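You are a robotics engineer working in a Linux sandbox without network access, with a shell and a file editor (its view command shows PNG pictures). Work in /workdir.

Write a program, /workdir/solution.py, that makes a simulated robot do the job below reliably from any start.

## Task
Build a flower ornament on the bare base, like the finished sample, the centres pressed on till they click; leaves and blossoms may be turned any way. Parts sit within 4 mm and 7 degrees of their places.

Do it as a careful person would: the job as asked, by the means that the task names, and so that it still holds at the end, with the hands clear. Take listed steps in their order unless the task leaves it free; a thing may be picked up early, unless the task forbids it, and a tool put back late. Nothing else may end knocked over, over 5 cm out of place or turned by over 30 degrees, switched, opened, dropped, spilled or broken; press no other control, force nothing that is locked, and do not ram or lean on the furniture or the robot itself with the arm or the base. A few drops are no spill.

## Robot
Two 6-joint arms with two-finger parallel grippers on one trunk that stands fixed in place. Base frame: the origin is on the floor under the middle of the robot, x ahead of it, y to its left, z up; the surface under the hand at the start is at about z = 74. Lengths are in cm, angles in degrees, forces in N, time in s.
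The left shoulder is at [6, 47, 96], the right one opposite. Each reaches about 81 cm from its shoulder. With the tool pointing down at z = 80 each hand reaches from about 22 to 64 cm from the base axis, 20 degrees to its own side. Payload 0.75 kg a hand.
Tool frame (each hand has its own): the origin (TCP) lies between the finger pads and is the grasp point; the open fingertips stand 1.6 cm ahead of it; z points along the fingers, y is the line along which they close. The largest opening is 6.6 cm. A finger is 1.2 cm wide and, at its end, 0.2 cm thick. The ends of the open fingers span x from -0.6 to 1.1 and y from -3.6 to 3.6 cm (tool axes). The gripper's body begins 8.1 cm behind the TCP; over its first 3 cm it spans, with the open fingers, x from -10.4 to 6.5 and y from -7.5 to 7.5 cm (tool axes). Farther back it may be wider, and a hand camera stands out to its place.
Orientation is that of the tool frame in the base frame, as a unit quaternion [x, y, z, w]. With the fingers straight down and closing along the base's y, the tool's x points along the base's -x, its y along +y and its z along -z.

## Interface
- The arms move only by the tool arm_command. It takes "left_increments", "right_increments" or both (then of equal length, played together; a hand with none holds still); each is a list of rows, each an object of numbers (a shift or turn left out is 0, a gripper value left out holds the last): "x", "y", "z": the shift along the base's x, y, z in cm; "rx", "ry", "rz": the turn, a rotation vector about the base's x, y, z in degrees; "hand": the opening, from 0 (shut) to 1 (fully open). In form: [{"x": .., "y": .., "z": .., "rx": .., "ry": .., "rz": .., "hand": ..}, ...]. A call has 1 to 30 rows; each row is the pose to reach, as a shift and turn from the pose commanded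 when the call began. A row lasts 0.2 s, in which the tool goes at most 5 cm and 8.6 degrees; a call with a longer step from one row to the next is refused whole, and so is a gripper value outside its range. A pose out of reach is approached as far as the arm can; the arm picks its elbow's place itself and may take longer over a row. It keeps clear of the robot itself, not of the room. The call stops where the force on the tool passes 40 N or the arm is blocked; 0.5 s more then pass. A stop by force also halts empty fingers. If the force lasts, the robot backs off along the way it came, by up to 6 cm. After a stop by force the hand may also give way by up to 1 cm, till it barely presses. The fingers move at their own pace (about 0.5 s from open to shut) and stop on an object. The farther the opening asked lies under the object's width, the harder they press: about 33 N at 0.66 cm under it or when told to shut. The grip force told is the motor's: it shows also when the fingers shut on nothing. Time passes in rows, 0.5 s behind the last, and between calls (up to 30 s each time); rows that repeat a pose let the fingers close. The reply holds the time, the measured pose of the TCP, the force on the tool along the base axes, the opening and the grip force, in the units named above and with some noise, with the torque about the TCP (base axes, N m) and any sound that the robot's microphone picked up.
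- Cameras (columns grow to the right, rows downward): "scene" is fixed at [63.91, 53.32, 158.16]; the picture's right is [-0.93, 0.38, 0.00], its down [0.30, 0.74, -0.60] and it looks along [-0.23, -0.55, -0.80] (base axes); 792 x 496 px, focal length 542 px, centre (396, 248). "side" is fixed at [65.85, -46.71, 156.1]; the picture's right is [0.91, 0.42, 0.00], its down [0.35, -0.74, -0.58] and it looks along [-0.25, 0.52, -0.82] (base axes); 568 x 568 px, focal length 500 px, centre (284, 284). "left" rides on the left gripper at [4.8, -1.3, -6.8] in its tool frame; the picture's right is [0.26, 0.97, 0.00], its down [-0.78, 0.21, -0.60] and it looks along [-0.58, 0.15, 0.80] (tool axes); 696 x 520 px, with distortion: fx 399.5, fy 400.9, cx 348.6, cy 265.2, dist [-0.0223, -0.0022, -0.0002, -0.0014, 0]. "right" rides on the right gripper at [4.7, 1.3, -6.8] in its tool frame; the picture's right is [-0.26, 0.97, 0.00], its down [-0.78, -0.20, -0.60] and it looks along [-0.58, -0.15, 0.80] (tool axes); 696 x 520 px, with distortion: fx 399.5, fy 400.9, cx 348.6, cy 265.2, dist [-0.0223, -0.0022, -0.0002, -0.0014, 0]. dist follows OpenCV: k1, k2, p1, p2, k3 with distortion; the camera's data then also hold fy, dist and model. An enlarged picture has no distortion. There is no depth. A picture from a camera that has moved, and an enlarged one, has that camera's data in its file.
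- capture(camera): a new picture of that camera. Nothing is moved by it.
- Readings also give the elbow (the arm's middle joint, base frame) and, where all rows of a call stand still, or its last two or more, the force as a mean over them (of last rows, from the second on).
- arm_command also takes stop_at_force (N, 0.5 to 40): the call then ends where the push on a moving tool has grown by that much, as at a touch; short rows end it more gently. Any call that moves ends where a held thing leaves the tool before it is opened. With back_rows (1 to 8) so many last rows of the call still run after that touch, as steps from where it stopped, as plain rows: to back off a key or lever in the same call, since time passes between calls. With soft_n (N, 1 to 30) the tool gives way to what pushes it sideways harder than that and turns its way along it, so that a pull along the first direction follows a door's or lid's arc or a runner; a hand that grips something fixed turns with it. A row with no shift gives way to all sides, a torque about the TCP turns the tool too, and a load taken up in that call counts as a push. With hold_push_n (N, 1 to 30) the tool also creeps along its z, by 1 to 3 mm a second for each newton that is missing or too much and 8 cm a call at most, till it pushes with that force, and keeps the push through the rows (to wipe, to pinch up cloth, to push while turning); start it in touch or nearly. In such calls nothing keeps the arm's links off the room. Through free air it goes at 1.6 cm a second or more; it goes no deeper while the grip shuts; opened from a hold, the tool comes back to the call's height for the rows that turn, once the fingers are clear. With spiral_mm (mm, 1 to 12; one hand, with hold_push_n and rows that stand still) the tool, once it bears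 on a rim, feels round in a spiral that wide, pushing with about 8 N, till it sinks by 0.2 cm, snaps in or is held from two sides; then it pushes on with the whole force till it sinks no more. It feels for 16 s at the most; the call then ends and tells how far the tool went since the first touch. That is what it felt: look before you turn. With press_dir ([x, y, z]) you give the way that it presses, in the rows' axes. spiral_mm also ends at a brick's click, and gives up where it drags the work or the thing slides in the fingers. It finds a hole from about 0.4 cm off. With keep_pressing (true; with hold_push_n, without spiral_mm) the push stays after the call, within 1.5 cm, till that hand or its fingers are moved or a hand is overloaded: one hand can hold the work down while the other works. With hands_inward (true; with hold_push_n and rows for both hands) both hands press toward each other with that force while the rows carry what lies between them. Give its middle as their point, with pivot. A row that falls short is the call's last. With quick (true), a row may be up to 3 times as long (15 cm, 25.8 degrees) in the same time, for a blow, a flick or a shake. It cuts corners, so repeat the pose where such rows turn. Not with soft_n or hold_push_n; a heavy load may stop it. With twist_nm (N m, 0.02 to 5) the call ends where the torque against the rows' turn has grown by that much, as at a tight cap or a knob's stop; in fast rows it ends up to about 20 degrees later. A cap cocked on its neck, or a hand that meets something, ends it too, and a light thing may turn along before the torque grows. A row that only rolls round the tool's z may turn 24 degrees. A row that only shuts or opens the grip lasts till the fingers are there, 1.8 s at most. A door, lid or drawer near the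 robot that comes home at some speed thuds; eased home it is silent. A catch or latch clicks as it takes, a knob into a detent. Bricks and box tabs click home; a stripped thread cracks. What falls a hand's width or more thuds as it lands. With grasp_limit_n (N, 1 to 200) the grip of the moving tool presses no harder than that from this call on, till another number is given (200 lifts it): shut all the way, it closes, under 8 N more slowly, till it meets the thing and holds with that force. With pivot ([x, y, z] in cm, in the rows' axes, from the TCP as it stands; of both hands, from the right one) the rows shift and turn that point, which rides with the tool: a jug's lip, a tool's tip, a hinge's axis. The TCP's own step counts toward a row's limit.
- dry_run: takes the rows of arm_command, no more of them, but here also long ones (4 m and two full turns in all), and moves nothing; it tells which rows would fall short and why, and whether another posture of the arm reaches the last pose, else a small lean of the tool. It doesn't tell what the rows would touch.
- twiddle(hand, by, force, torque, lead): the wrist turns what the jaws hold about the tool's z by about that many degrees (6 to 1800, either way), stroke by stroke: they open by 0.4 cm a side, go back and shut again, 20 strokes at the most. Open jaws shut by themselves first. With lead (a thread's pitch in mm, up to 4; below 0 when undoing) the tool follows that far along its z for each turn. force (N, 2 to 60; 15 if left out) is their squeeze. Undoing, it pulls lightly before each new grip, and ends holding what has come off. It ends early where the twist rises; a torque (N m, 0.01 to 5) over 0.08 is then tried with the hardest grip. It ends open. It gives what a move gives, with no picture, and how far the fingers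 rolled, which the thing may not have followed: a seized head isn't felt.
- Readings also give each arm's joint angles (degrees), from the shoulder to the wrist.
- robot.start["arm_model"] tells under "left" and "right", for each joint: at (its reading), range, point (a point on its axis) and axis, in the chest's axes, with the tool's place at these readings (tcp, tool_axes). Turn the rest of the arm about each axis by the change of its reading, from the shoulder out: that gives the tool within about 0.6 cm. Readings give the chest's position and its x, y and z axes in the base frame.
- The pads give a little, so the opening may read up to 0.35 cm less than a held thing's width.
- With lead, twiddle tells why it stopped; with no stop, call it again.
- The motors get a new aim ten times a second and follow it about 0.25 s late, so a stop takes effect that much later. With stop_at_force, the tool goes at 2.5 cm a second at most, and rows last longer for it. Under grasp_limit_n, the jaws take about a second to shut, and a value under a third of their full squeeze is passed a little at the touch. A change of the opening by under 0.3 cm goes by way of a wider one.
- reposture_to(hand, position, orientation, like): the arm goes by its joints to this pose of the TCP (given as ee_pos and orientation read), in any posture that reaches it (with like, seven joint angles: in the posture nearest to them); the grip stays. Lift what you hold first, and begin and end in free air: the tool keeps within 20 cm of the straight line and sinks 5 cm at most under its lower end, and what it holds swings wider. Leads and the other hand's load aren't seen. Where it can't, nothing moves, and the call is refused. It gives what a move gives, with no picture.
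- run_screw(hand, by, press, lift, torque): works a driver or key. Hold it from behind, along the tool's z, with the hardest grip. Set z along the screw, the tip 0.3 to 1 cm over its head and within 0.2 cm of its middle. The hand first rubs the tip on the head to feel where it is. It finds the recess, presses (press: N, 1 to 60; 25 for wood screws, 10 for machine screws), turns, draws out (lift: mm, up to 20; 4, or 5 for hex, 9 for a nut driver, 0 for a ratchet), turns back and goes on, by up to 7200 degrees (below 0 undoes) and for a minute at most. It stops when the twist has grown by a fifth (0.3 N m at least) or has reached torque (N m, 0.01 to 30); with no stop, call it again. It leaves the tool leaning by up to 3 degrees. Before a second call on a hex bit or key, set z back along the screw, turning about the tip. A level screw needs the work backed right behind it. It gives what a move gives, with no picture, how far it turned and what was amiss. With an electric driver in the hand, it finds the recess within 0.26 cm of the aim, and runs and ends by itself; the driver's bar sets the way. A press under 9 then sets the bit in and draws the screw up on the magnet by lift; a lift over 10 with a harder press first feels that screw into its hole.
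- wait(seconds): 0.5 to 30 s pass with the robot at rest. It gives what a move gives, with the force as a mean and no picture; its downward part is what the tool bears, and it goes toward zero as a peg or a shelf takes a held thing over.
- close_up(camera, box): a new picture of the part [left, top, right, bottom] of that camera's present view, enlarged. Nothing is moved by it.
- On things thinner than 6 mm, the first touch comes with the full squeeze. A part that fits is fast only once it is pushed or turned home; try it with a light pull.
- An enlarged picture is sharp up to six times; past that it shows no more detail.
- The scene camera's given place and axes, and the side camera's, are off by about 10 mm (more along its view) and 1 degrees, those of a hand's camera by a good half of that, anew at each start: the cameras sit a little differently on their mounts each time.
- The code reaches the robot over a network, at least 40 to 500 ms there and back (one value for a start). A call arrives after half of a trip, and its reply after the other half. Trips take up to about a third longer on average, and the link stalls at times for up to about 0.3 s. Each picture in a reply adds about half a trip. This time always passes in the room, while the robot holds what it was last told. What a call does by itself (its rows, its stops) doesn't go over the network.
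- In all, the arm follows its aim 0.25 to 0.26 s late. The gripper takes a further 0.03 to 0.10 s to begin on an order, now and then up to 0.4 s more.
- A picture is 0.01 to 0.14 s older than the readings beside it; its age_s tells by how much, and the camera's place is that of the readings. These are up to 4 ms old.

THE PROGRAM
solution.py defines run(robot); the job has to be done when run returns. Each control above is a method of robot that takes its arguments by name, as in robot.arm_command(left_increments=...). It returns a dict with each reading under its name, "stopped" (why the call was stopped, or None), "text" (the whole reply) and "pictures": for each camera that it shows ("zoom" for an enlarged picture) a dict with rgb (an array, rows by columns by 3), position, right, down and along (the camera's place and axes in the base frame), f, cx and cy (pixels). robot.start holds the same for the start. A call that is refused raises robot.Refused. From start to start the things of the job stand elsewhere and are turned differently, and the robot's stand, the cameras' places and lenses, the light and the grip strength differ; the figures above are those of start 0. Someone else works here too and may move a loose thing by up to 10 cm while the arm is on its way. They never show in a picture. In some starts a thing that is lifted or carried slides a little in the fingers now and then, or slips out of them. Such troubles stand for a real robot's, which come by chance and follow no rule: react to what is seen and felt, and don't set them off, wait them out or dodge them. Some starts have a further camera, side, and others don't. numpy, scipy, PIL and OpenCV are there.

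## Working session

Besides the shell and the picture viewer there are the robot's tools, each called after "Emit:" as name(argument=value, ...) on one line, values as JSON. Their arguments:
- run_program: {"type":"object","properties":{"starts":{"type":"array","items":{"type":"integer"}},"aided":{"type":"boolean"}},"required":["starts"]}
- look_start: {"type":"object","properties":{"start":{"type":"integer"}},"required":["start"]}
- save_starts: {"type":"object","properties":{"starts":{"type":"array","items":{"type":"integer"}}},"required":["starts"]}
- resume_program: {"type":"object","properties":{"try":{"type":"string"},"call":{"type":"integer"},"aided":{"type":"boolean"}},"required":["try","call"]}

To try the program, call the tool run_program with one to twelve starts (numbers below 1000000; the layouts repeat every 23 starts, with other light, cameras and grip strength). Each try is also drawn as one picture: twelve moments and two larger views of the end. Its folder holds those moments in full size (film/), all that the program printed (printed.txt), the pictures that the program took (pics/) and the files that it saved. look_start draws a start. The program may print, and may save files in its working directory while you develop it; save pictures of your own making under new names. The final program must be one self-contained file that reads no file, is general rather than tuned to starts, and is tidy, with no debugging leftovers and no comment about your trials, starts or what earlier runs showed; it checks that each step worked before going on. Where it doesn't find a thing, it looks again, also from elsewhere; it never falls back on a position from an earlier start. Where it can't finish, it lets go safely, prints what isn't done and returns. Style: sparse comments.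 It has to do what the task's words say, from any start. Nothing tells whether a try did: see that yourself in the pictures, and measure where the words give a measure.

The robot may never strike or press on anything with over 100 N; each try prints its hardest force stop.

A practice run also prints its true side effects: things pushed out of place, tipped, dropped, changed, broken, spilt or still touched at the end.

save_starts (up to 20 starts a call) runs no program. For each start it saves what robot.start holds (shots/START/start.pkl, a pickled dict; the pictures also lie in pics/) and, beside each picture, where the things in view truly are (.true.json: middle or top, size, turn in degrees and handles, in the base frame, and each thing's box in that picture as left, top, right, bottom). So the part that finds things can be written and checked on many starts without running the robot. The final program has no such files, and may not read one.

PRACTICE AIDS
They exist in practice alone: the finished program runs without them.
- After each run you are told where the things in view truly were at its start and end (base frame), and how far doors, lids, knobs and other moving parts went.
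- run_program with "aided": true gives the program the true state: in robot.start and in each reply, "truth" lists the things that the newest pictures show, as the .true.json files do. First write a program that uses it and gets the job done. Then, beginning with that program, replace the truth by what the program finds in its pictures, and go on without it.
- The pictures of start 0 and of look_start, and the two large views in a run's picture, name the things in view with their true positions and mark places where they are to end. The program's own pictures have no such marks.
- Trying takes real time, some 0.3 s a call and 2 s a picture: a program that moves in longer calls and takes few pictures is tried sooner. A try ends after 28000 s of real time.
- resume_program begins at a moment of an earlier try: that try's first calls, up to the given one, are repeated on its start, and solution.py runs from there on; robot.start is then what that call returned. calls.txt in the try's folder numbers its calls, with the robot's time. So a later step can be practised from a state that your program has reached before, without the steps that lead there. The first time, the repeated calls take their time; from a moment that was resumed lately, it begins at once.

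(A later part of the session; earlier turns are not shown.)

Emit:
run_program(starts=[0,1,2,3,4,5,6,8,9,10], aided=true)

```text
start 0: the program ran to its end; ended at 1108 s after 615 calls; force stops 0; side effects: none; picture: runs/020_start0/film.png
truly, at the start (base frame, cm): bare clay base middle [51.3, -0.5, 76.2], turned -90.0 degrees; short stem middle [35.4, 20.7, 80.7], turned -100.0 degrees; clay leaf pair middle [64.7, 17.5, 74.5], turned 99.0 degrees; pink clay blossom middle [46.0, 29.6, 74.5], turned 67.0 degrees; tallest stem middle [46.0, 18.9, 82.7], turned -100.0 degrees; clay leaf pair middle [39.9, 6.6, 74.5], turned 2.0 degrees; blue clay blossom middle [38.6, -0.5, 74.5], turned -58.0 degrees; shortest stem middle [40.7, 19.8, 79.7], turned -100.0 degrees; clay leaf pair middle [54.1, -22.3, 74.5], turned 11.0 degrees; white clay blossom middle [39.4, -16.5, 74.5], turned 169.0 degrees; tall stem middle [51.3, 17.9, 81.7], turned -100.0 degrees; clay leaf pair middle [62.6, 10.1, 74.5], turned 6.0 degrees; purple clay blossom middle [28.2, -21.2, 74.5], turned -94.0 degrees; red heart bead middle [64.3, -22.2, 74.6], turned -102.0 degrees; orange heart bead middle [29.3, 4.9, 74.6], turned -147.0 degrees; flower centre middle [27.9, 15.7, 74.7], turned 5.0 degrees
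truly, at the end (base frame, cm): bare clay base middle [51.3, -0.5, 76.2], turned -90.0 degrees; short stem middle [53.6, 10.0, 80.8], turned 30.0 degrees; clay leaf pair middle [54.0, 3.0, 86.2], turned 120.0 degrees; pink clay blossom middle [53.4, 10.1, 85.2], turned 149.0 degrees; tallest stem middle [54.0, 3.0, 82.8], turned 114.0 degrees; clay leaf pair middle [53.5, 10.0, 82.2], turned -39.0 degrees; blue clay blossom middle [53.9, 2.8, 89.2], turned -116.0 degrees; shortest stem middle [53.6, -4.0, 79.8], turned 121.0 degrees; clay leaf pair middle [54.0, -11.0, 84.2], turned 10.0 degrees; white clay blossom middle [53.7, -4.2, 83.2], turned -65.0 degrees; tall stem middle [54.0, -11.0, 81.8], turned -34.0 degrees; clay leaf pair middle [53.6, -4.1, 80.2], turned -147.0 degrees; purple clay blossom middle [54.2, -11.0, 87.2], turned 18.0 degrees; red heart bead middle [48.9, 6.5, 77.8], turned -90.0 degrees; orange heart bead middle [48.9, -7.5, 77.8], turned -89.0 degrees; flower centre middle [54.0, -11.0, 88.6], turned -65.0 degrees
The ornament is finished.

start 1: the program ran to its end; ended at 1686 s after 1087 calls; force stops 0; side effects: none; picture: runs/020_start1/film.png
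truly, at the start (base frame, cm): bare clay base middle [51.9, 6.6, 76.2], turned -94.0 degrees; short stem middle [33.1, 31.5, 80.7], turned -88.0 degrees; clay leaf pair middle [40.1, 21.8, 74.5], turned 15.0 degrees; pink clay blossom middle [30.3, 20.4, 74.5], turned -94.0 degrees; tallest stem middle [43.9, 31.8, 82.7], turned -88.0 degrees; clay leaf pair middle [37.8, 14.3, 74.5], turned -116.0 degrees; blue clay blossom middle [25.6, 6.0, 74.5], turned -76.0 degrees; shortest stem middle [38.5, 31.7, 79.7], turned -88.0 degrees; clay leaf pair middle [33.4, -7.8, 74.5], turned -112.0 degrees; white clay blossom middle [59.5, -16.1, 74.5], turned 72.0 degrees; tall stem middle [49.3, 32.0, 81.7], turned -88.0 degrees; clay leaf pair middle [64.3, 9.7, 74.5], turned -168.0 degrees; purple clay blossom middle [44.9, -17.9, 74.5], turned 169.0 degrees; red heart bead middle [27.4, -5.0, 74.6], turned -4.0 degrees; orange heart bead middle [35.6, 4.3, 74.6], turned -26.0 degrees; flower centre middle [37.4, 39.2, 74.7], turned 164.0 degrees
truly, at the end (base frame, cm): bare clay base middle [51.9, 6.6, 76.2], turned -94.0 degrees; short stem middle [54.8, 16.9, 80.8], turned -9.0 degrees; clay leaf pair middle [54.8, 9.8, 86.2], turned 141.0 degrees; pink clay blossom middle [55.0, 16.9, 85.2], turned -5.0 degrees; tallest stem middle [54.8, 9.9, 82.8], turned 10.0 degrees; clay leaf pair middle [54.0, 2.9, 80.2], turned 135.0 degrees; blue clay blossom middle [54.9, 10.0, 89.2], turned 62.0 degrees; shortest stem middle [54.0, 2.9, 79.8], turned 121.0 degrees; clay leaf pair middle [53.9, -4.0, 84.2], turned 43.0 degrees; white clay blossom middle [54.1, 3.1, 83.2], turned 46.0 degrees; tall stem middle [54.0, -4.1, 81.8], turned 132.0 degrees; clay leaf pair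 middle [54.8, 16.9, 82.2], turned 110.0 degrees; purple clay blossom middle [54.0, -4.2, 87.2], turned -75.0 degrees; red heart bead middle [49.9, 13.7, 77.8], turned -94.0 degrees; orange heart bead middle [49.0, -0.2, 77.8], turned -94.0 degrees; flower centre middle [54.8, 16.9, 86.5], turned -136.0 degrees
Trying again: the yellow centre is something else.
Trying again: the yellow centre is not where it was.
Trying again: the yellow centre is not where it was.
Trying again: the yellow centre is not where it was.
Trying again: the yellow centre is not where it was.
Trying again: the yellow centre is not where it was.
Trying again: the yellow centre is not where it was.
Trying again: the green leaf does not sit in the fingers as it should.
Trying again: the yellow centre is something else.
Trying again: the yellow centre is something else.
Trying again: the yellow centre is something else.
Trying again: the yellow centre is something else.
Trying again: the yellow centre is something else.
Trying again: the yellow centre is not where it was.
Trying again: the yellow centre is not where it was.
Trying again: the yellow centre is not where it was.
Trying again: the yellow centre is not where it was.
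Trying again: the yellow centre is not where it was.
Trying again: the yellow centre is not where it was.
Trying again: the yellow centre is not where it was.
Trying again: the yellow centre is not where it was.
Trying again: the yellow centre is not where it was.
Trying again: the yellow centre is not where it was.
Trying again: the yellow centre is not where it was.
Trying again: the yellow centre is not where it was.
Trying again: the yellow centre is not where it was.
Trying again: the yellow centre is not where it was.
Trying again: the yellow centre is not where it was.
Trying again: the yellow centre is not where it was.
Trying again: the yellow centre is not where it was.
Trying again: the yellow centre is something else.
Trying again: the yellow centre is something else.
Trying again: the yellow centre is something else.
Not done: the centre on the 13.6 cm stem, the centre on the 15.6 cm stem.

start 2: the program ran to its end; ended at 864 s after 539 calls; force stops 0; side effects: none; picture: runs/020_start2/film.png
truly, at the start (base frame, cm): bare clay base middle [44.8, -6.3, 76.2], turned -90.0 degrees; short stem middle [29.3, 15.7, 80.7], turned -93.0 degrees; clay leaf pair middle [65.8, 15.2, 74.5], turned -147.0 degrees; pink clay blossom middle [57.0, 4.9, 74.5], turned -82.0 degrees; tallest stem middle [40.1, 15.1, 82.7], turned -93.0 degrees; clay leaf pair middle [30.8, -5.5, 74.5], turned 79.0 degrees; blue clay blossom middle [25.1, 4.9, 74.5], turned -80.0 degrees; shortest stem middle [34.7, 15.4, 79.7], turned -93.0 degrees; clay leaf pair middle [58.1, -5.9, 74.5], turned 72.0 degrees; white clay blossom middle [59.9, -21.4, 74.5], turned 26.0 degrees; tall stem middle [45.5, 14.8, 81.7], turned -93.0 degrees; clay leaf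 pair middle [34.7, -16.4, 74.5], turned 48.0 degrees; purple clay blossom middle [40.1, -28.7, 74.5], turned -26.0 degrees; red heart bead middle [53.0, -31.0, 74.6], turned -19.0 degrees; orange heart bead middle [28.1, -21.0, 74.6], turned -94.0 degrees; flower centre middle [51.7, 19.8, 74.7], turned -142.0 degrees
truly, at the end (base frame, cm): bare clay base middle [44.8, -6.3, 76.2], turned -90.0 degrees; short stem middle [47.0, 4.2, 80.8], turned -129.0 degrees; clay leaf pair middle [47.5, -2.8, 86.2], turned 142.0 degrees; pink clay blossom middle [47.2, 4.1, 85.2], turned -38.0 degrees; tallest stem middle [47.5, -2.8, 82.8], turned 7.0 degrees; clay leaf pair middle [47.1, 4.3, 82.2], turned 122.0 degrees; blue clay blossom middle [47.4, -2.8, 89.2], turned -168.0 degrees; shortest stem middle [47.1, -9.8, 79.8], turned 146.0 degrees; clay leaf pair middle [47.1, -9.8, 80.2], turned 10.0 degrees; white clay blossom middle [47.3, -9.7, 83.2], turned 5.0 degrees; tall stem middle [47.6, -16.8, 81.8], turned -16.0 degrees; clay leaf pair middle [47.5, -16.7, 84.2], turned -35.0 degrees; purple clay blossom middle [47.6, -16.6, 87.2], turned 74.0 degrees; red heart bead middle [42.4, 0.7, 77.8], turned -90.0 degrees; orange heart bead middle [42.4, -13.3, 77.8], turned -89.0 degrees; flower centre middle [47.0, 4.2, 86.5], turned -108.0 degrees
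The ornament is finished.

start 3: the program ran to its end; ended at 1115 s after 647 calls; force stops 0; side effects: none; picture: runs/020_start3/film.png
truly, at the start (base frame, cm): bare clay base middle [56.2, -5.1, 76.2], turned -114.0 degrees; short stem middle [30.8, 13.9, 80.7], turned -91.0 degrees; clay leaf pair middle [34.9, 22.0, 74.5], turned 63.0 degrees; pink clay blossom middle [25.7, 22.8, 74.5], turned 70.0 degrees; tallest stem middle [41.6, 13.7, 82.7], turned -91.0 degrees; clay leaf pair middle [27.0, -15.1, 74.5], turned -21.0 degrees; blue clay blossom middle [23.0, 0.1, 74.5], turned 16.0 degrees; shortest stem middle [36.2, 13.8, 79.7], turned -91.0 degrees; clay leaf pair middle [32.4, -4.0, 74.5], turned 108.0 degrees; white clay blossom middle [68.3, -25.9, 74.5], turned -27.0 degrees; tall stem middle [47.0, 13.6, 81.7], turned -91.0 degrees; clay leaf pair middle [32.6, -23.2, 74.5], turned -40.0 degrees; purple clay blossom middle [54.9, -27.4, 74.5], turned 164.0 degrees; red heart bead middle [44.3, -25.9, 74.6], turned -82.0 degrees; orange heart bead middle [40.3, -9.3, 74.6], turned 73.0 degrees; flower centre middle [19.7, 10.0, 74.7], turned -83.0 degrees
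truly, at the end (base frame, cm): bare clay base middle [56.2, -5.1, 76.2], turned -114.0 degrees; short stem middle [62.5, 3.6, 80.8], turned 132.0 degrees; clay leaf pair middle [60.0, -3.0, 86.2], turned 137.0 degrees; pink clay blossom middle [62.3, 3.5, 85.2], turned 177.0 degrees; tallest stem middle [60.0, -3.0, 82.8], turned -108.0 degrees; clay leaf pair middle [56.8, -9.2, 80.2], turned -146.0 degrees; blue clay blossom middle [60.0, -3.2, 89.2], turned -104.0 degrees; shortest stem middle [56.9, -9.2, 79.8], turned -144.0 degrees; clay leaf pair middle [62.4, 3.6, 82.2], turned 153.0 degrees; white clay blossom middle [57.0, -9.3, 83.2], turned -18.0 degrees; tall stem middle [54.4, -15.9, 81.8], turned -135.0 degrees; clay leaf pair middle [54.5, -15.8, 84.2], turned -179.0 degrees; purple clay blossom middle [54.2, -15.8, 87.2], turned 176.0 degrees; red heart bead middle [56.7, 2.2, 77.8], turned -114.0 degrees; orange heart bead middle [51.1, -10.6, 77.8], turned -113.0 degrees; flower centre middle [62.5, 3.6, 86.5], turned 70.0 degrees
Trying again: the green leaf is not where it was.
The ornament is finished.

start 4: the program ran to its end; ended at 1192 s after 644 calls; force stops 0; side effects: none; picture: runs/020_start4/film.png
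truly, at the start (base frame, cm): bare clay base middle [50.5, -0.2, 76.2], turned -89.0 degrees; short stem middle [35.4, 18.8, 80.7], turned -93.0 degrees; clay leaf pair middle [35.6, 12.2, 74.5], turned 4.0 degrees; pink clay blossom middle [47.6, 25.7, 74.5], turned 89.0 degrees; tallest stem middle [46.2, 18.2, 82.7], turned -93.0 degrees; clay leaf pair middle [54.1, -24.8, 74.5], turned -124.0 degrees; blue clay blossom middle [36.4, -14.3, 74.5], turned -171.0 degrees; shortest stem middle [40.8, 18.5, 79.7], turned -93.0 degrees; clay leaf pair middle [37.9, -2.5, 74.5], turned 158.0 degrees; white clay blossom middle [65.8, -7.2, 74.5], turned 8.0 degrees; tall stem middle [51.6, 17.9, 81.7], turned -93.0 degrees; clay leaf pair middle [68.7, -22.8, 74.5], turned -3.0 degrees; purple clay blossom middle [46.4, -25.4, 74.5], turned -2.0 degrees; red heart bead middle [27.7, -13.2, 74.6], turned -127.0 degrees; orange heart bead middle [27.6, -3.2, 74.6], turned -172.0 degrees; flower centre middle [57.8, 22.3, 74.7], turned -102.0 degrees
truly, at the end (base frame, cm): bare clay base middle [50.5, -0.2, 76.2], turned -89.0 degrees; short stem middle [52.6, 10.4, 80.8], turned 49.0 degrees; clay leaf pair middle [38.6, 15.9, 74.5], turned 74.0 degrees; pink clay blossom middle [52.6, 10.5, 85.2], turned 106.0 degrees; tallest stem middle [53.2, 3.4, 82.8], turned -2.0 degrees; clay leaf pair middle [52.9, -3.6, 80.2], turned -135.0 degrees; blue clay blossom middle [36.4, -14.3, 74.5], turned -171.0 degrees; shortest stem middle [52.9, -3.6, 79.8], turned 158.0 degrees; clay leaf pair middle [52.7, 10.4, 82.2], turned 170.0 degrees; white clay blossom middle [52.9, -3.5, 83.2], turned 98.0 degrees; tall stem middle [53.4, -10.7, 81.8], turned -31.0 degrees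; clay leaf pair middle [53.4, -10.7, 84.2], turned 83.0 degrees; purple clay blossom middle [53.4, -10.5, 87.2], turned 108.0 degrees; red heart bead middle [48.0, 6.7, 77.8], turned -89.0 degrees; orange heart bead middle [48.2, -7.2, 77.8], turned -88.0 degrees; flower centre middle [53.4, -10.7, 88.5], turned 25.0 degrees
Trying again: the orange heart does not sit in the fingers as it should.
Trying again: the orange heart does not sit in the fingers as it should.
Trying again: the green leaf is not where it was.
Trying again: the green leaf is not in the fingers.
Trying again: the green leaf is not in the fingers.
Not done: the leaf on the 15.6 cm stem, the blossom on the 15.6 cm stem, the centre on the 15.6 cm stem.

start 5: the program ran to its end; ended at 924 s after 582 calls; force stops 0; side effects: none; picture: runs/020_start5/film.png
truly, at the start (base frame, cm): bare clay base middle [50.8, -9.0, 76.2], turned -89.0 degrees; short stem middle [37.0, 12.3, 80.7], turned -87.0 degrees; clay leaf pair middle [65.9, 10.8, 74.5], turned -86.0 degrees; pink clay blossom middle [30.7, 0.3, 74.5], turned -101.0 degrees; tallest stem middle [47.8, 12.9, 82.7], turned -87.0 degrees; clay leaf pair middle [39.2, 4.1, 74.5], turned -144.0 degrees; blue clay blossom middle [30.8, -12.2, 74.5], turned -38.0 degrees; shortest stem middle [42.4, 12.6, 79.7], turned -87.0 degrees; clay leaf pair middle [39.7, -15.9, 74.5], turned 26.0 degrees; white clay blossom middle [59.6, -30.7, 74.5], turned 111.0 degrees; tall stem middle [53.2, 13.2, 81.7], turned -87.0 degrees; clay leaf pair middle [40.2, -30.8, 74.5], turned -86.0 degrees; purple clay blossom middle [33.2, -24.6, 74.5], turned 129.0 degrees; red heart bead middle [50.6, -32.1, 74.6], turned -163.0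 degrees; orange heart bead middle [63.6, -5.5, 74.6], turned -82.0 degrees; flower centre middle [60.1, 15.9, 74.7], turned -117.0 degrees
truly, at the end (base frame, cm): bare clay base middle [50.8, -9.0, 76.2], turned -89.0 degrees; short stem middle [52.9, 1.5, 80.8], turned -100.0 degrees; clay leaf pair middle [53.5, -5.5, 86.2], turned -63.0 degrees; pink clay blossom middle [53.1, 1.5, 85.2], turned -7.0 degrees; tallest stem middle [53.5, -5.5, 82.8], turned -16.0 degrees; clay leaf pair middle [53.2, -12.4, 80.2], turned -178.0 degrees; blue clay blossom middle [53.5, -5.3, 89.2], turned 77.0 degrees; shortest stem middle [53.2, -12.5, 79.8], turned 157.0 degrees; clay leaf pair middle [53.8, -19.4, 84.2], turned 149.0 degrees; white clay blossom middle [53.3, -12.3, 83.2], turned 72.0 degrees; tall stem middle [53.8, -19.4, 81.8], turned -36.0 degrees; clay leaf pair middle [52.9, 1.5, 82.2], turned 47.0 degrees; purple clay blossom middle [53.6, -19.5, 87.2], turned -148.0 degrees; red heart bead middle [48.3, -2.0, 77.8], turned -89.0 degrees; orange heart bead middle [48.5, -16.1, 77.8], turned -88.0 degrees; flower centre middle [53.5, -5.5, 90.5], turned -69.0 degrees
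The ornament is finished.

start 6: the program ran to its end; ended at 1160 s after 625 calls; force stops 0; side effects: none; picture: runs/020_start6/film.png
truly, at the start (base frame, cm): bare clay base middle [46.4, -5.8, 76.2], turned -91.0 degrees; short stem middle [42.9, 14.1, 80.7], turned -91.0 degrees; clay leaf pair middle [46.8, 20.4, 74.5], turned 160.0 degrees; pink clay blossom middle [33.9, -1.1, 74.5], turned -76.0 degrees; tallest stem middle [53.7, 14.0, 82.7], turned -91.0 degrees; clay leaf pair middle [31.6, 16.0, 74.5], turned -166.0 degrees; blue clay blossom middle [37.7, -27.8, 74.5], turned 18.0 degrees; shortest stem middle [48.3, 14.0, 79.7], turned -91.0 degrees; clay leaf pair middle [23.5, 4.7, 74.5], turned 105.0 degrees; white clay blossom middle [58.6, -14.6, 74.5], turned 26.0 degrees; tall stem middle [59.1, 13.9, 81.7], turned -91.0 degrees; clay leaf pair middle [33.4, -16.0, 74.5], turned -147.0 degrees; purple clay blossom middle [50.9, -24.7, 74.5], turned 94.0 degrees; red heart bead middle [58.8, -26.1, 74.6], turned -7.0 degrees; orange heart bead middle [57.3, -5.5, 74.6], turned 145.0 degrees; flower centre middle [18.9, 1.4, 74.7], turned 0.0 degrees
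truly, at the end (base frame, cm): bare clay base middle [46.4, -5.8, 76.2], turned -91.0 degrees; short stem middle [48.9, 4.7, 80.8], turned -138.0 degrees; clay leaf pair middle [49.2, -2.2, 86.2], turned 130.0 degrees; pink clay blossom middle [48.9, 4.6, 85.2], turned -116.0 degrees; tallest stem middle [49.2, -2.3, 82.8], turned -133.0 degrees; clay leaf pair middle [49.0, 4.7, 82.2], turned -47.0 degrees; blue clay blossom middle [49.0, -2.2, 89.2], turned 154.0 degrees; shortest stem middle [48.7, -9.3, 79.8], turned -64.0 degrees; clay leaf pair middle [48.9, -16.3, 84.2], turned 39.0 degrees; white clay blossom middle [48.8, -9.3, 83.2], turned -4.0 degrees; tall stem middle [48.9, -16.3, 81.8], turned -30.0 degrees; clay leaf pair middle [48.7, -9.3, 80.2], turned 7.0 degrees; purple clay blossom middle [49.1, -16.4, 87.2], turned -37.0 degrees; red heart bead middle [44.1, 1.3, 77.8], turned -91.0 degrees; orange heart bead middle [43.8, -12.7, 77.8], turned -91.0 degrees; flower centre middle [48.9, -16.3, 88.5], turned -165.0 degrees
Trying again: the green leaf is not in the fingers.
The ornament is finished.

start 8: the program ran to its end; ended at 1148 s after 635 calls; force stops 0; side effects: none; picture: runs/020_start8/film.png
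truly, at the start (base frame, cm): bare clay base middle [46.3, -5.5, 76.2], turned -90.0 degrees; short stem middle [30.8, 12.7, 80.7], turned -88.0 degrees; clay leaf pair middle [35.0, 0.5, 74.5], turned 166.0 degrees; pink clay blossom middle [22.0, 9.2, 74.5], turned -116.0 degrees; tallest stem middle [41.6, 13.1, 82.7], turned -88.0 degrees; clay leaf pair middle [21.0, -15.1, 74.5], turned -154.0 degrees; blue clay blossom middle [26.0, 0.2, 74.5], turned -85.0 degrees; shortest stem middle [36.2, 12.9, 79.7], turned -88.0 degrees; clay leaf pair middle [49.1, -25.1, 74.5], turned 102.0 degrees; white clay blossom middle [68.8, -20.1, 74.5], turned -62.0 degrees; tall stem middle [47.0, 13.3, 81.7], turned -88.0 degrees; clay leaf pair middle [59.6, 12.1, 74.5], turned 128.0 degrees; purple clay blossom middle [57.7, -2.1, 74.5], turned -92.0 degrees; red heart bead middle [60.4, -22.7, 74.6], turned 116.0 degrees; orange heart bead middle [32.6, -11.3, 74.6], turned -72.0 degrees; flower centre middle [30.0, 23.4, 74.7], turned -49.0 degrees
truly, at the end (base frame, cm): bare clay base middle [46.3, -5.5, 76.2], turned -90.0 degrees; short stem middle [48.6, 5.0, 80.8], turned -115.0 degrees; clay leaf pair middle [49.0, -16.0, 84.2], turned 144.0 degrees; pink clay blossom middle [48.8, 4.9, 85.2], turned -21.0 degrees; tallest stem middle [49.0, -2.0, 82.8], turned 137.0 degrees; clay leaf pair middle [49.0, -2.1, 86.2], turned 44.0 degrees; blue clay blossom middle [48.8, -2.0, 89.2], turned 155.0 degrees; shortest stem middle [48.6, -9.0, 79.8], turned 156.0 degrees; clay leaf pair middle [48.6, -9.1, 80.2], turned -2.0 degrees; white clay blossom middle [48.6, -9.2, 83.2], turned -84.0 degrees; tall stem middle [49.0, -16.0, 81.8], turned -31.0 degrees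; clay leaf pair middle [48.6, 5.0, 82.2], turned 169.0 degrees; purple clay blossom middle [49.1, -15.9, 87.2], turned 37.0 degrees; red heart bead middle [43.9, 1.5, 77.8], turned -90.0 degrees; orange heart bead middle [43.9, -12.5, 77.8], turned -89.0 degrees; flower centre middle [48.6, -9.0, 84.5], turned 81.0 degrees
Trying again: the green leaf is not where it was.
The ornament is finished.

start 9: the program ran to its end; ended at 912 s after 584 calls; force stops 0; side effects: fl rack tipped; picture: runs/020_start9/film.png
truly, at the start (base frame, cm): bare clay base middle [48.5, -5.2, 76.2], turned -91.0 degrees; short stem middle [29.7, 14.2, 80.7], turned -90.0 degrees; clay leaf pair middle [36.6, -0.6, 74.5], turned 179.0 degrees; pink clay blossom middle [20.3, 6.8, 74.5], turned -103.0 degrees; tallest stem middle [40.5, 14.2, 82.7], turned -90.0 degrees; clay leaf pair middle [45.3, -27.5, 74.5], turned 63.0 degrees; blue clay blossom middle [26.7, -15.8, 74.5], turned -97.0 degrees; shortest stem middle [35.1, 14.2, 79.7], turned -90.0 degrees; clay leaf pair middle [27.5, -5.0, 74.5], turned -3.0 degrees; white clay blossom middle [35.5, -30.5, 74.5], turned -85.0 degrees; tall stem middle [45.9, 14.2, 81.7], turned -90.0 degrees; clay leaf pair middle [34.6, 25.6, 74.5], turned 129.0 degrees; purple clay blossom middle [59.8, -20.2, 74.5], turned 58.0 degrees; red heart bead middle [37.7, -7.6, 74.6], turned -5.0 degrees; orange heart bead middle [28.9, 2.8, 74.6], turned 102.0 degrees; flower centre middle [54.7, 20.5, 74.7], turned 100.0 degrees
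truly, at the end (base frame, cm): bare clay base middle [48.5, -5.2, 76.2], turned -91.0 degrees; short stem middle [51.0, 5.3, 80.8], turned 31.0 degrees; clay leaf pair middle [30.5, 2.1, 74.5], turned -135.0 degrees; pink clay blossom middle [51.2, 5.3, 85.2], turned 2.0 degrees; tallest stem middle [37.8, 8.7, 77.2], turned -47.0 degrees; clay leaf pair middle [45.3, -27.5, 74.5], turned 63.0 degrees; blue clay blossom middle [26.7, -15.8, 74.5], turned -97.0 degrees; shortest stem middle [57.2, -24.9, 74.9], turned 55.0 degrees; clay leaf pair middle [27.5, -5.0, 74.5], turned -3.0 degrees; white clay blossom middle [35.5, -30.5, 74.5], turned -85.0 degrees; tall stem middle [43.3, 8.0, 78.1], turned -62.0 degrees; clay leaf pair middle [51.0, 5.3, 82.2], turned -44.0 degrees; purple clay blossom middle [59.8, -20.2, 74.5], turned 58.0 degrees; red heart bead middle [46.3, 1.9, 77.8], turned -91.0 degrees; orange heart bead middle [46.0, -12.1, 77.8], turned -90.0 degrees; flower centre middle [51.0, 5.3, 86.5], turned 84.0 degrees
Trying again: the 9.6 cm stem did not go on.
Trying again: the green leaf is not where it was.
Trying again: the green leaf is not in the fingers.
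Trying again: the green leaf is not in the fingers.
Trying again: the 13.6 cm stem is not where it was.
Not done: the 9.6 cm stem, the leaf on the 9.6 cm stem, the blossom on the 9.6 cm stem, the centre on the 9.6 cm stem, the 13.6 cm stem, the leaf on the 13.6 cm stem, the blossom on the 13.6 cm stem, the centre on the 13.6 cm stem, the 15.6 cm stem, the leaf on the 15.6 cm stem, the blossom on the 15.6 cm stem, the centre on the 15.6 cm stem.

start 10: the program ran to its end; ended at 1120 s after 677 calls; force stops 0; side effects: none; picture: runs/020_start10/film.png
truly, at the start (base frame, cm): bare clay base middle [47.6, 5.0, 76.2], turned -90.0 degrees; short stem middle [29.7, 24.2, 80.7], turned -90.0 degrees; clay leaf pair middle [62.3, 20.9, 74.5], turned 152.0 degrees; pink clay blossom middle [21.9, 10.6, 74.5], turned -164.0 degrees; tallest stem middle [40.5, 24.2, 82.7], turned -90.0 degrees; clay leaf pair middle [32.5, 9.2, 74.5], turned -62.0 degrees; blue clay blossom middle [34.8, -2.6, 74.5], turned 167.0 degrees; shortest stem middle [35.1, 24.2, 79.7], turned -90.0 degrees; clay leaf pair middle [61.3, 5.7, 74.5], turned -86.0 degrees; white clay blossom middle [59.8, -10.8, 74.5], turned -115.0 degrees; tall stem middle [45.9, 24.2, 81.7], turned -90.0 degrees; clay leaf pair middle [25.9, -9.3, 74.5], turned 41.0 degrees; purple clay blossom middle [46.6, -15.6, 74.5], turned -32.0 degrees; red heart bead middle [28.3, -19.2, 74.6], turned 172.0 degrees; orange heart bead middle [38.3, -22.4, 74.6], turned 71.0 degrees; flower centre middle [62.3, 32.6, 74.7], turned 11.0 degrees
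truly, at the end (base frame, cm): bare clay base middle [47.6, 5.0, 76.2], turned -90.0 degrees; short stem middle [49.8, 15.6, 80.8], turned 71.0 degrees; clay leaf pair middle [50.0, 1.5, 80.2], turned 133.0 degrees; pink clay blossom middle [50.0, 15.5, 85.2], turned -35.0 degrees; tallest stem middle [50.3, 8.6, 82.8], turned 27.0 degrees; clay leaf pair middle [49.8, 15.5, 82.2], turned -98.0 degrees; blue clay blossom middle [34.8, -2.6, 74.5], turned 167.0 degrees; shortest stem middle [49.9, 1.5, 79.8], turned 131.0 degrees; clay leaf pair middle [37.9, 19.4, 75.2], turned -87.0 degrees; white clay blossom middle [49.9, 1.4, 83.2], turned -141.0 degrees; tall stem middle [50.4, -5.4, 81.8], turned 133.0 degrees; clay leaf pair middle [50.4, -5.4, 84.2], turned -166.0 degrees; purple clay blossom middle [50.2, -5.5, 87.2], turned -174.0 degrees; red heart bead middle [45.2, 12.0, 77.8], turned -89.0 degrees; orange heart bead middle [45.2, -1.9, 77.8], turned -90.0 degrees; flower centre middle [49.9, 1.5, 84.5], turned -29.0 degrees
Trying again: the left arm was stopped: stopped in row 10 (left hand): the held thing left the tool; the commanded pose is now the measured one.
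Not done: the leaf on the 15.6 cm stem, the blossom on the 15.6 cm stem, the centre on the 15.6 cm stem.
```

```bash
cd /workdir; for d in runs/020*; do echo $d $(grep -c MOVE $d/log.txt) $(tail -1 $d/log.txt) $(stat -c %y $d/log.txt | cut -c12-19); done
```

```text
runs/020_start0 20 [615 1108] cpu 111.42 22:51:39
runs/020_start1 50 [1087 1686] cpu 238.88 23:04:17
runs/020_start10 17 [677 1120] cpu 109.38 22:50:15
runs/020_start2 19 [539 864] cpu 100.89 22:45:35
runs/020_start3 21 [647 1115] cpu 148.89 22:51:51
runs/020_start4 22 [644 1192] cpu 112.81 22:52:18
runs/020_start5 21 [582 924] cpu 107.90 22:47:39
runs/020_start6 21 [625 1160] cpu 131.12 22:53:11
runs/020_start8 22 [635 1148] cpu 118.66 22:51:53
runs/020_start9 13 [584 912] cpu 134.08 22:46:22
```

View /workdir/runs/020_start9/film.png

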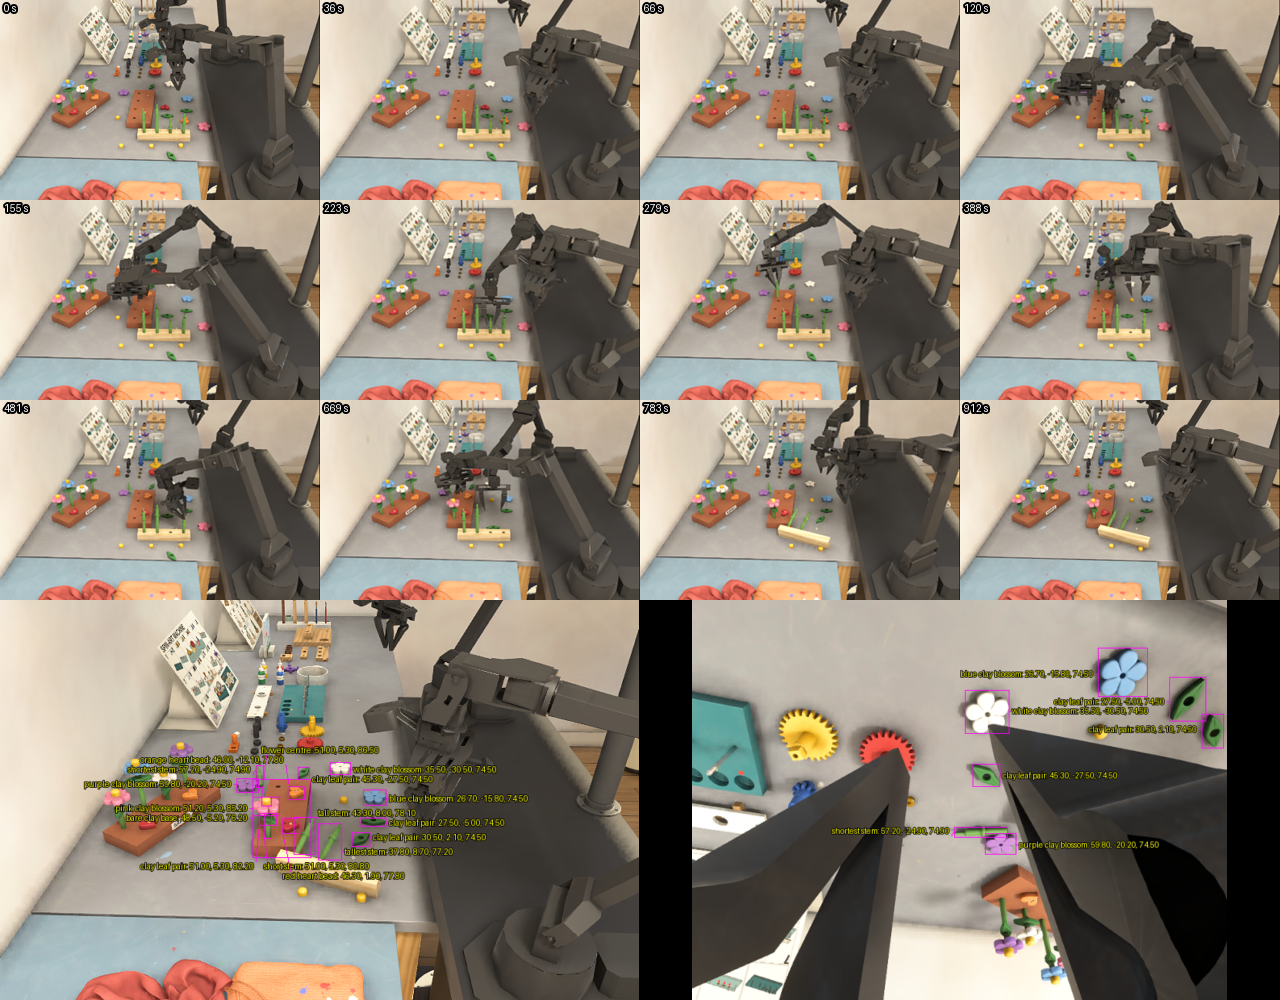

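```bash
cd /workdir && grep -n "MOVE\|FAIL\|  ! \|NO WAY" runs/020_start9/log.txt | cut -c1-170; awk '/MOVE the 9.6/{f=1} f{print; n++} n>32{exit}' runs/020_start9/log.txt | cut -c1-200
```

```text
170:[61 66] MOVE the red heart [37.41 -7.88 73.99] -1.47 right (90, 0.64, -0.0) 26 to the red heart
187:[87 125] MOVE the orange heart [28.59  2.57 74.02] -0.37 right (-90, -0.64, -0.0) 10 to the orange heart
208:[116 171] MOVE the yellow centre [58.92  0.96 74.01] -3.98 left (324, 0.0, 0.0) 37 to [ 34. -14.  74.]
215:[131 202] MOVE the 9.6 cm stem [35.06 13.77 74.78] -0.25 right (84, 0.0, 0.0) 38 to the 9.6 cm stem
311:[240 367] FAILED the 9.6 cm stem did not go on
332:[259 400] NO WAY the 9.6 cm stem []
357:[313 468] MOVE the 11.6 cm stem [29.62 13.57 74.83] -0.08 left (168, 0.0, 0.0) 27 to the 11.6 cm stem
377:[340 513] MOVE the green leaf [36.34 -0.91 74.02] -0.06 left (0, 0.0, -0.0) 26 to the leaf on the 11.6 cm stem
380:[344 524] FAILED the green leaf is not where it was
404:[360 529] MOVE the green leaf [34.67 25.02 74.02] -0.27 left (180, 0.0, -0.0) 19 to the leaf on the 11.6 cm stem
424:[386 578] MOVE the pink blossom [20.32  6.66 74.09] -0.21 left (216, 0.57, 0.0) 32 to the blossom on the 11.6 cm stem
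443:[410 614] MOVE the yellow centre [54.82 19.89 73.97] -0.01 left (312, 0.0, 0.0) 26 to the centre on the 11.6 cm stem
458:[430 646]   ! left None heard: snap 1.81
462:[436 653] MOVE the green leaf [33.65  7.68 74.02] -3.73 right (90, 0.0, -2.5) 26 to [37. -9. 74.]
467:[445 681] FAILED the green leaf is not in the fingers
470:[449 688] MOVE the green leaf [33.82  8.64 74.  ] -3.78 right (77, 0.0, -2.5) 26 to [37. -9. 74.]
475:[458 716] FAILED the green leaf is not in the fingers
482:[461 720] MOVE the green leaf [34.55 11.05 74.01] -4.87 left (270, 0.0, -2.5) 19 to [30.  2. 74.]
489:[476 755] MOVE the 13.6 cm stem [45.84 13.58 74.79] -0.96 right (72, 0.0, 0.0) 55 to the 13.6 cm stem
491:[479 764] FAILED the 13.6 cm stem is not where it was
495:[491 778] NO WAY the 13.6 cm stem []
499:[504 797] NO WAY the 15.6 cm stem []
503:[517 815] NO WAY the 9.6 cm stem []
507:[530 834] NO WAY the 13.6 cm stem []
508:[543 852] NO WAY the 15.6 cm stem []
512:[556 870] NO WAY the 9.6 cm stem []
513:[569 888] NO WAY the 13.6 cm stem []
517:[582 906] NO WAY the 15.6 cm stem []
[131 202] MOVE the 9.6 cm stem [35.06 13.77 74.78] -0.25 right (84, 0.0, 0.0) 38 to the 9.6 cm stem
[134 214]   locate stem [35.15 13.63 74.78] 0.97 0.98 14.29 0.72 anchor [-0.07  0.01 -0.06]
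[136 217]   locate stem [35.16 13.69 74.77] 3.05 0.98 13.86 0.70 anchor [-0.11  0.01 -0.13]
[141 226]   at part [-0.03  0.09  0.24]
[142 227]   width 1.06 1.17
[144 230]   hold 1.06 [ 0.02  0.21  0.1   1.48 -0.27 -3.37] 0.82 10.65
[146 234]   hold 1.06 [-0.    0.01 -0.01 -0.03  0.06 -0.7 ] 0.91 10.21
[147 234]   sight right [ 0.91 10.21] 6.04 [1.] [17.85] True off [0.16 0.26 4.32] hand [-0.    0.   -0.   -0.01  0.01 -0.16] lean [0. 0.]
[148 234]   sight scene [ 0.97 16.1 ] 6.87 [0.99] [41.25] True off [0.28 0.21 4.34] hand [-0.01 -0.05 -0.06 -1.53  0.26  0.7 ] lean [0. 0.]
[149 234]   sight side [ 0.98 15.55] 7.03 [1.] [35.48] True off [0.24 0.2  4.36] hand [-0.   -0.03 -0.05 -1.22  0.21  1.12] lean [0. 0.]
[150 238]   dip 0.65 [-0.35 -0.28  0.64] trim [ 0.23 -0.3   0.01] [0.3 0.3 1.4]
[151 238]   sight right [ 0.87 10.3 ] 5.83 [1.] [16.67] True off [-0.23 -0.15  2.67] hand [ 0.   -0.   -0.06 -1.09  0.17  1.33] lean [0. 0.]
[152 238]   sight scene [ 0.98 16.31] 6.99 [1.] [39.46] True off [-0.23 -0.15  2.67] hand [ 0.    0.   -0.07 -1.13  0.16  1.67] lean [0. 0.]
[153 238]   sight side [ 0.99 15.83] 6.85 [1.] [31.4] True off [-0.24 -0.15  2.66] hand [ 0.01  0.01 -0.07 -1.08  0.16  2.56] lean [0. 0.]
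[154 241]   dip 0.50 [-0.12 -0.12  0.54] trim [ 0.29 -0.36 -0.01] [0.2 0.6 0.4]
[155 244]   dip -0.60 [-0.25 -0.03 -0.02] trim [ 0.3  -0.48 -0.01] [-1.7 -2.5  7. ]
[156 246]   dip -0.60 [-0.16 -0.05  0.03] trim [ 0.32 -0.56 -0.01] [-3.2 -3.5  7.8]
[157 249]   dip 0.60 [0.14 0.02 0.48] trim [ 0.31 -0.49  0.05] [ 0.2 -0.9  1.2]
[158 249]   sight right [ 0.8 10.3] 5.16 [1.] [15.46] True off [0.24 0.16 2.53] hand [ 0.   -0.   -0.07 -1.12  0.15  0.56] lean [0. 0.]
[159 249]   sight scene [ 0.87 16.21] 5.43 [1.] [39.98] True off [0.24 0.15 2.51] hand [ 0.    0.01 -0.08 -1.13  0.25  4.56] lean [0. 0.]
[160 249]   sight side [ 0.96 16.17] 6.57 [1.] [31.] True off [0.43 0.17 2.51] hand [-0.02 -0.12 -0.1  -2.83  0.51  1.7 ] lean [0. 0.]
[161 252]   dip -0.60 [-0.34 -0.14 -0.13] trim [ 0.38 -0.64  0.05] [-1.6 -0.4  6.9]
[162 255]   dip -0.60 [-0.12  0.06 -0.01] trim [ 0.37 -0.67  0.05] [-1.1 -2.8  5.9]
[163 258]   dip -0.60 [ 0.15 -0.03  0.01] trim [ 0.33 -0.6   0.05] [-0.8 -3.1  6.3]
[164 260]   dip 0.60 [ 0.14 -0.1   0.54] trim [ 0.39 -0.52  0.07] [-1.3 -0.1  0.8]
[165 260]   sight right [0.77 9.8 ] 4.42 [1.] [16.19] True off [0.29 0.03 2.58] hand [-0.02 -0.13 -0.1  -2.86  0.6   4.26] lean [0. 0.]
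[166 260]   sight scene [ 0.89 16.58] 5.43 [1.] [40.32] True off [0.29 0.04 2.59] hand [-0.02 -0.13 -0.1  -2.91  0.49  0.5 ] lean [0. 0.]
[167 260]   sight side [ 0.93 16.15] 6.04 [1.] [31.73] True off [0.5  0.07 2.6 ] hand [-0.05 -0.29 -0.1  -4.81  0.94  3.83] lean [0. 0.]
[168 264]   dip -0.60 [-0.23  0.17 -0.01] trim [ 0.34 -0.65  0.07] [-0.8 -2.5  5.7]
[169 267]   dip -0.60 [-0.07  0.05 -0.02] trim [ 0.3  -0.61  0.07] [-1.2 -2.3  4.7]
[170 269]   dip -0.60 [ 0.2  -0.06  0.  ] trim [ 0.28 -0.59  0.07] [-4.  -2.9  6.3]
[171 272]   dip 0.60 [ 0.19 -0.04  0.54] trim [ 0.31 -0.5   0.1 ] [ 0.4 -0.3  2.1]
[172 272]   sight right [0.63 9.52] 3.06 [1.] [16.01] True off [0.31 0.1  2.6 ] hand [-0.04 -0.3  -0.09 -4.8   0.84  1.47] lean [0. 0.]
```

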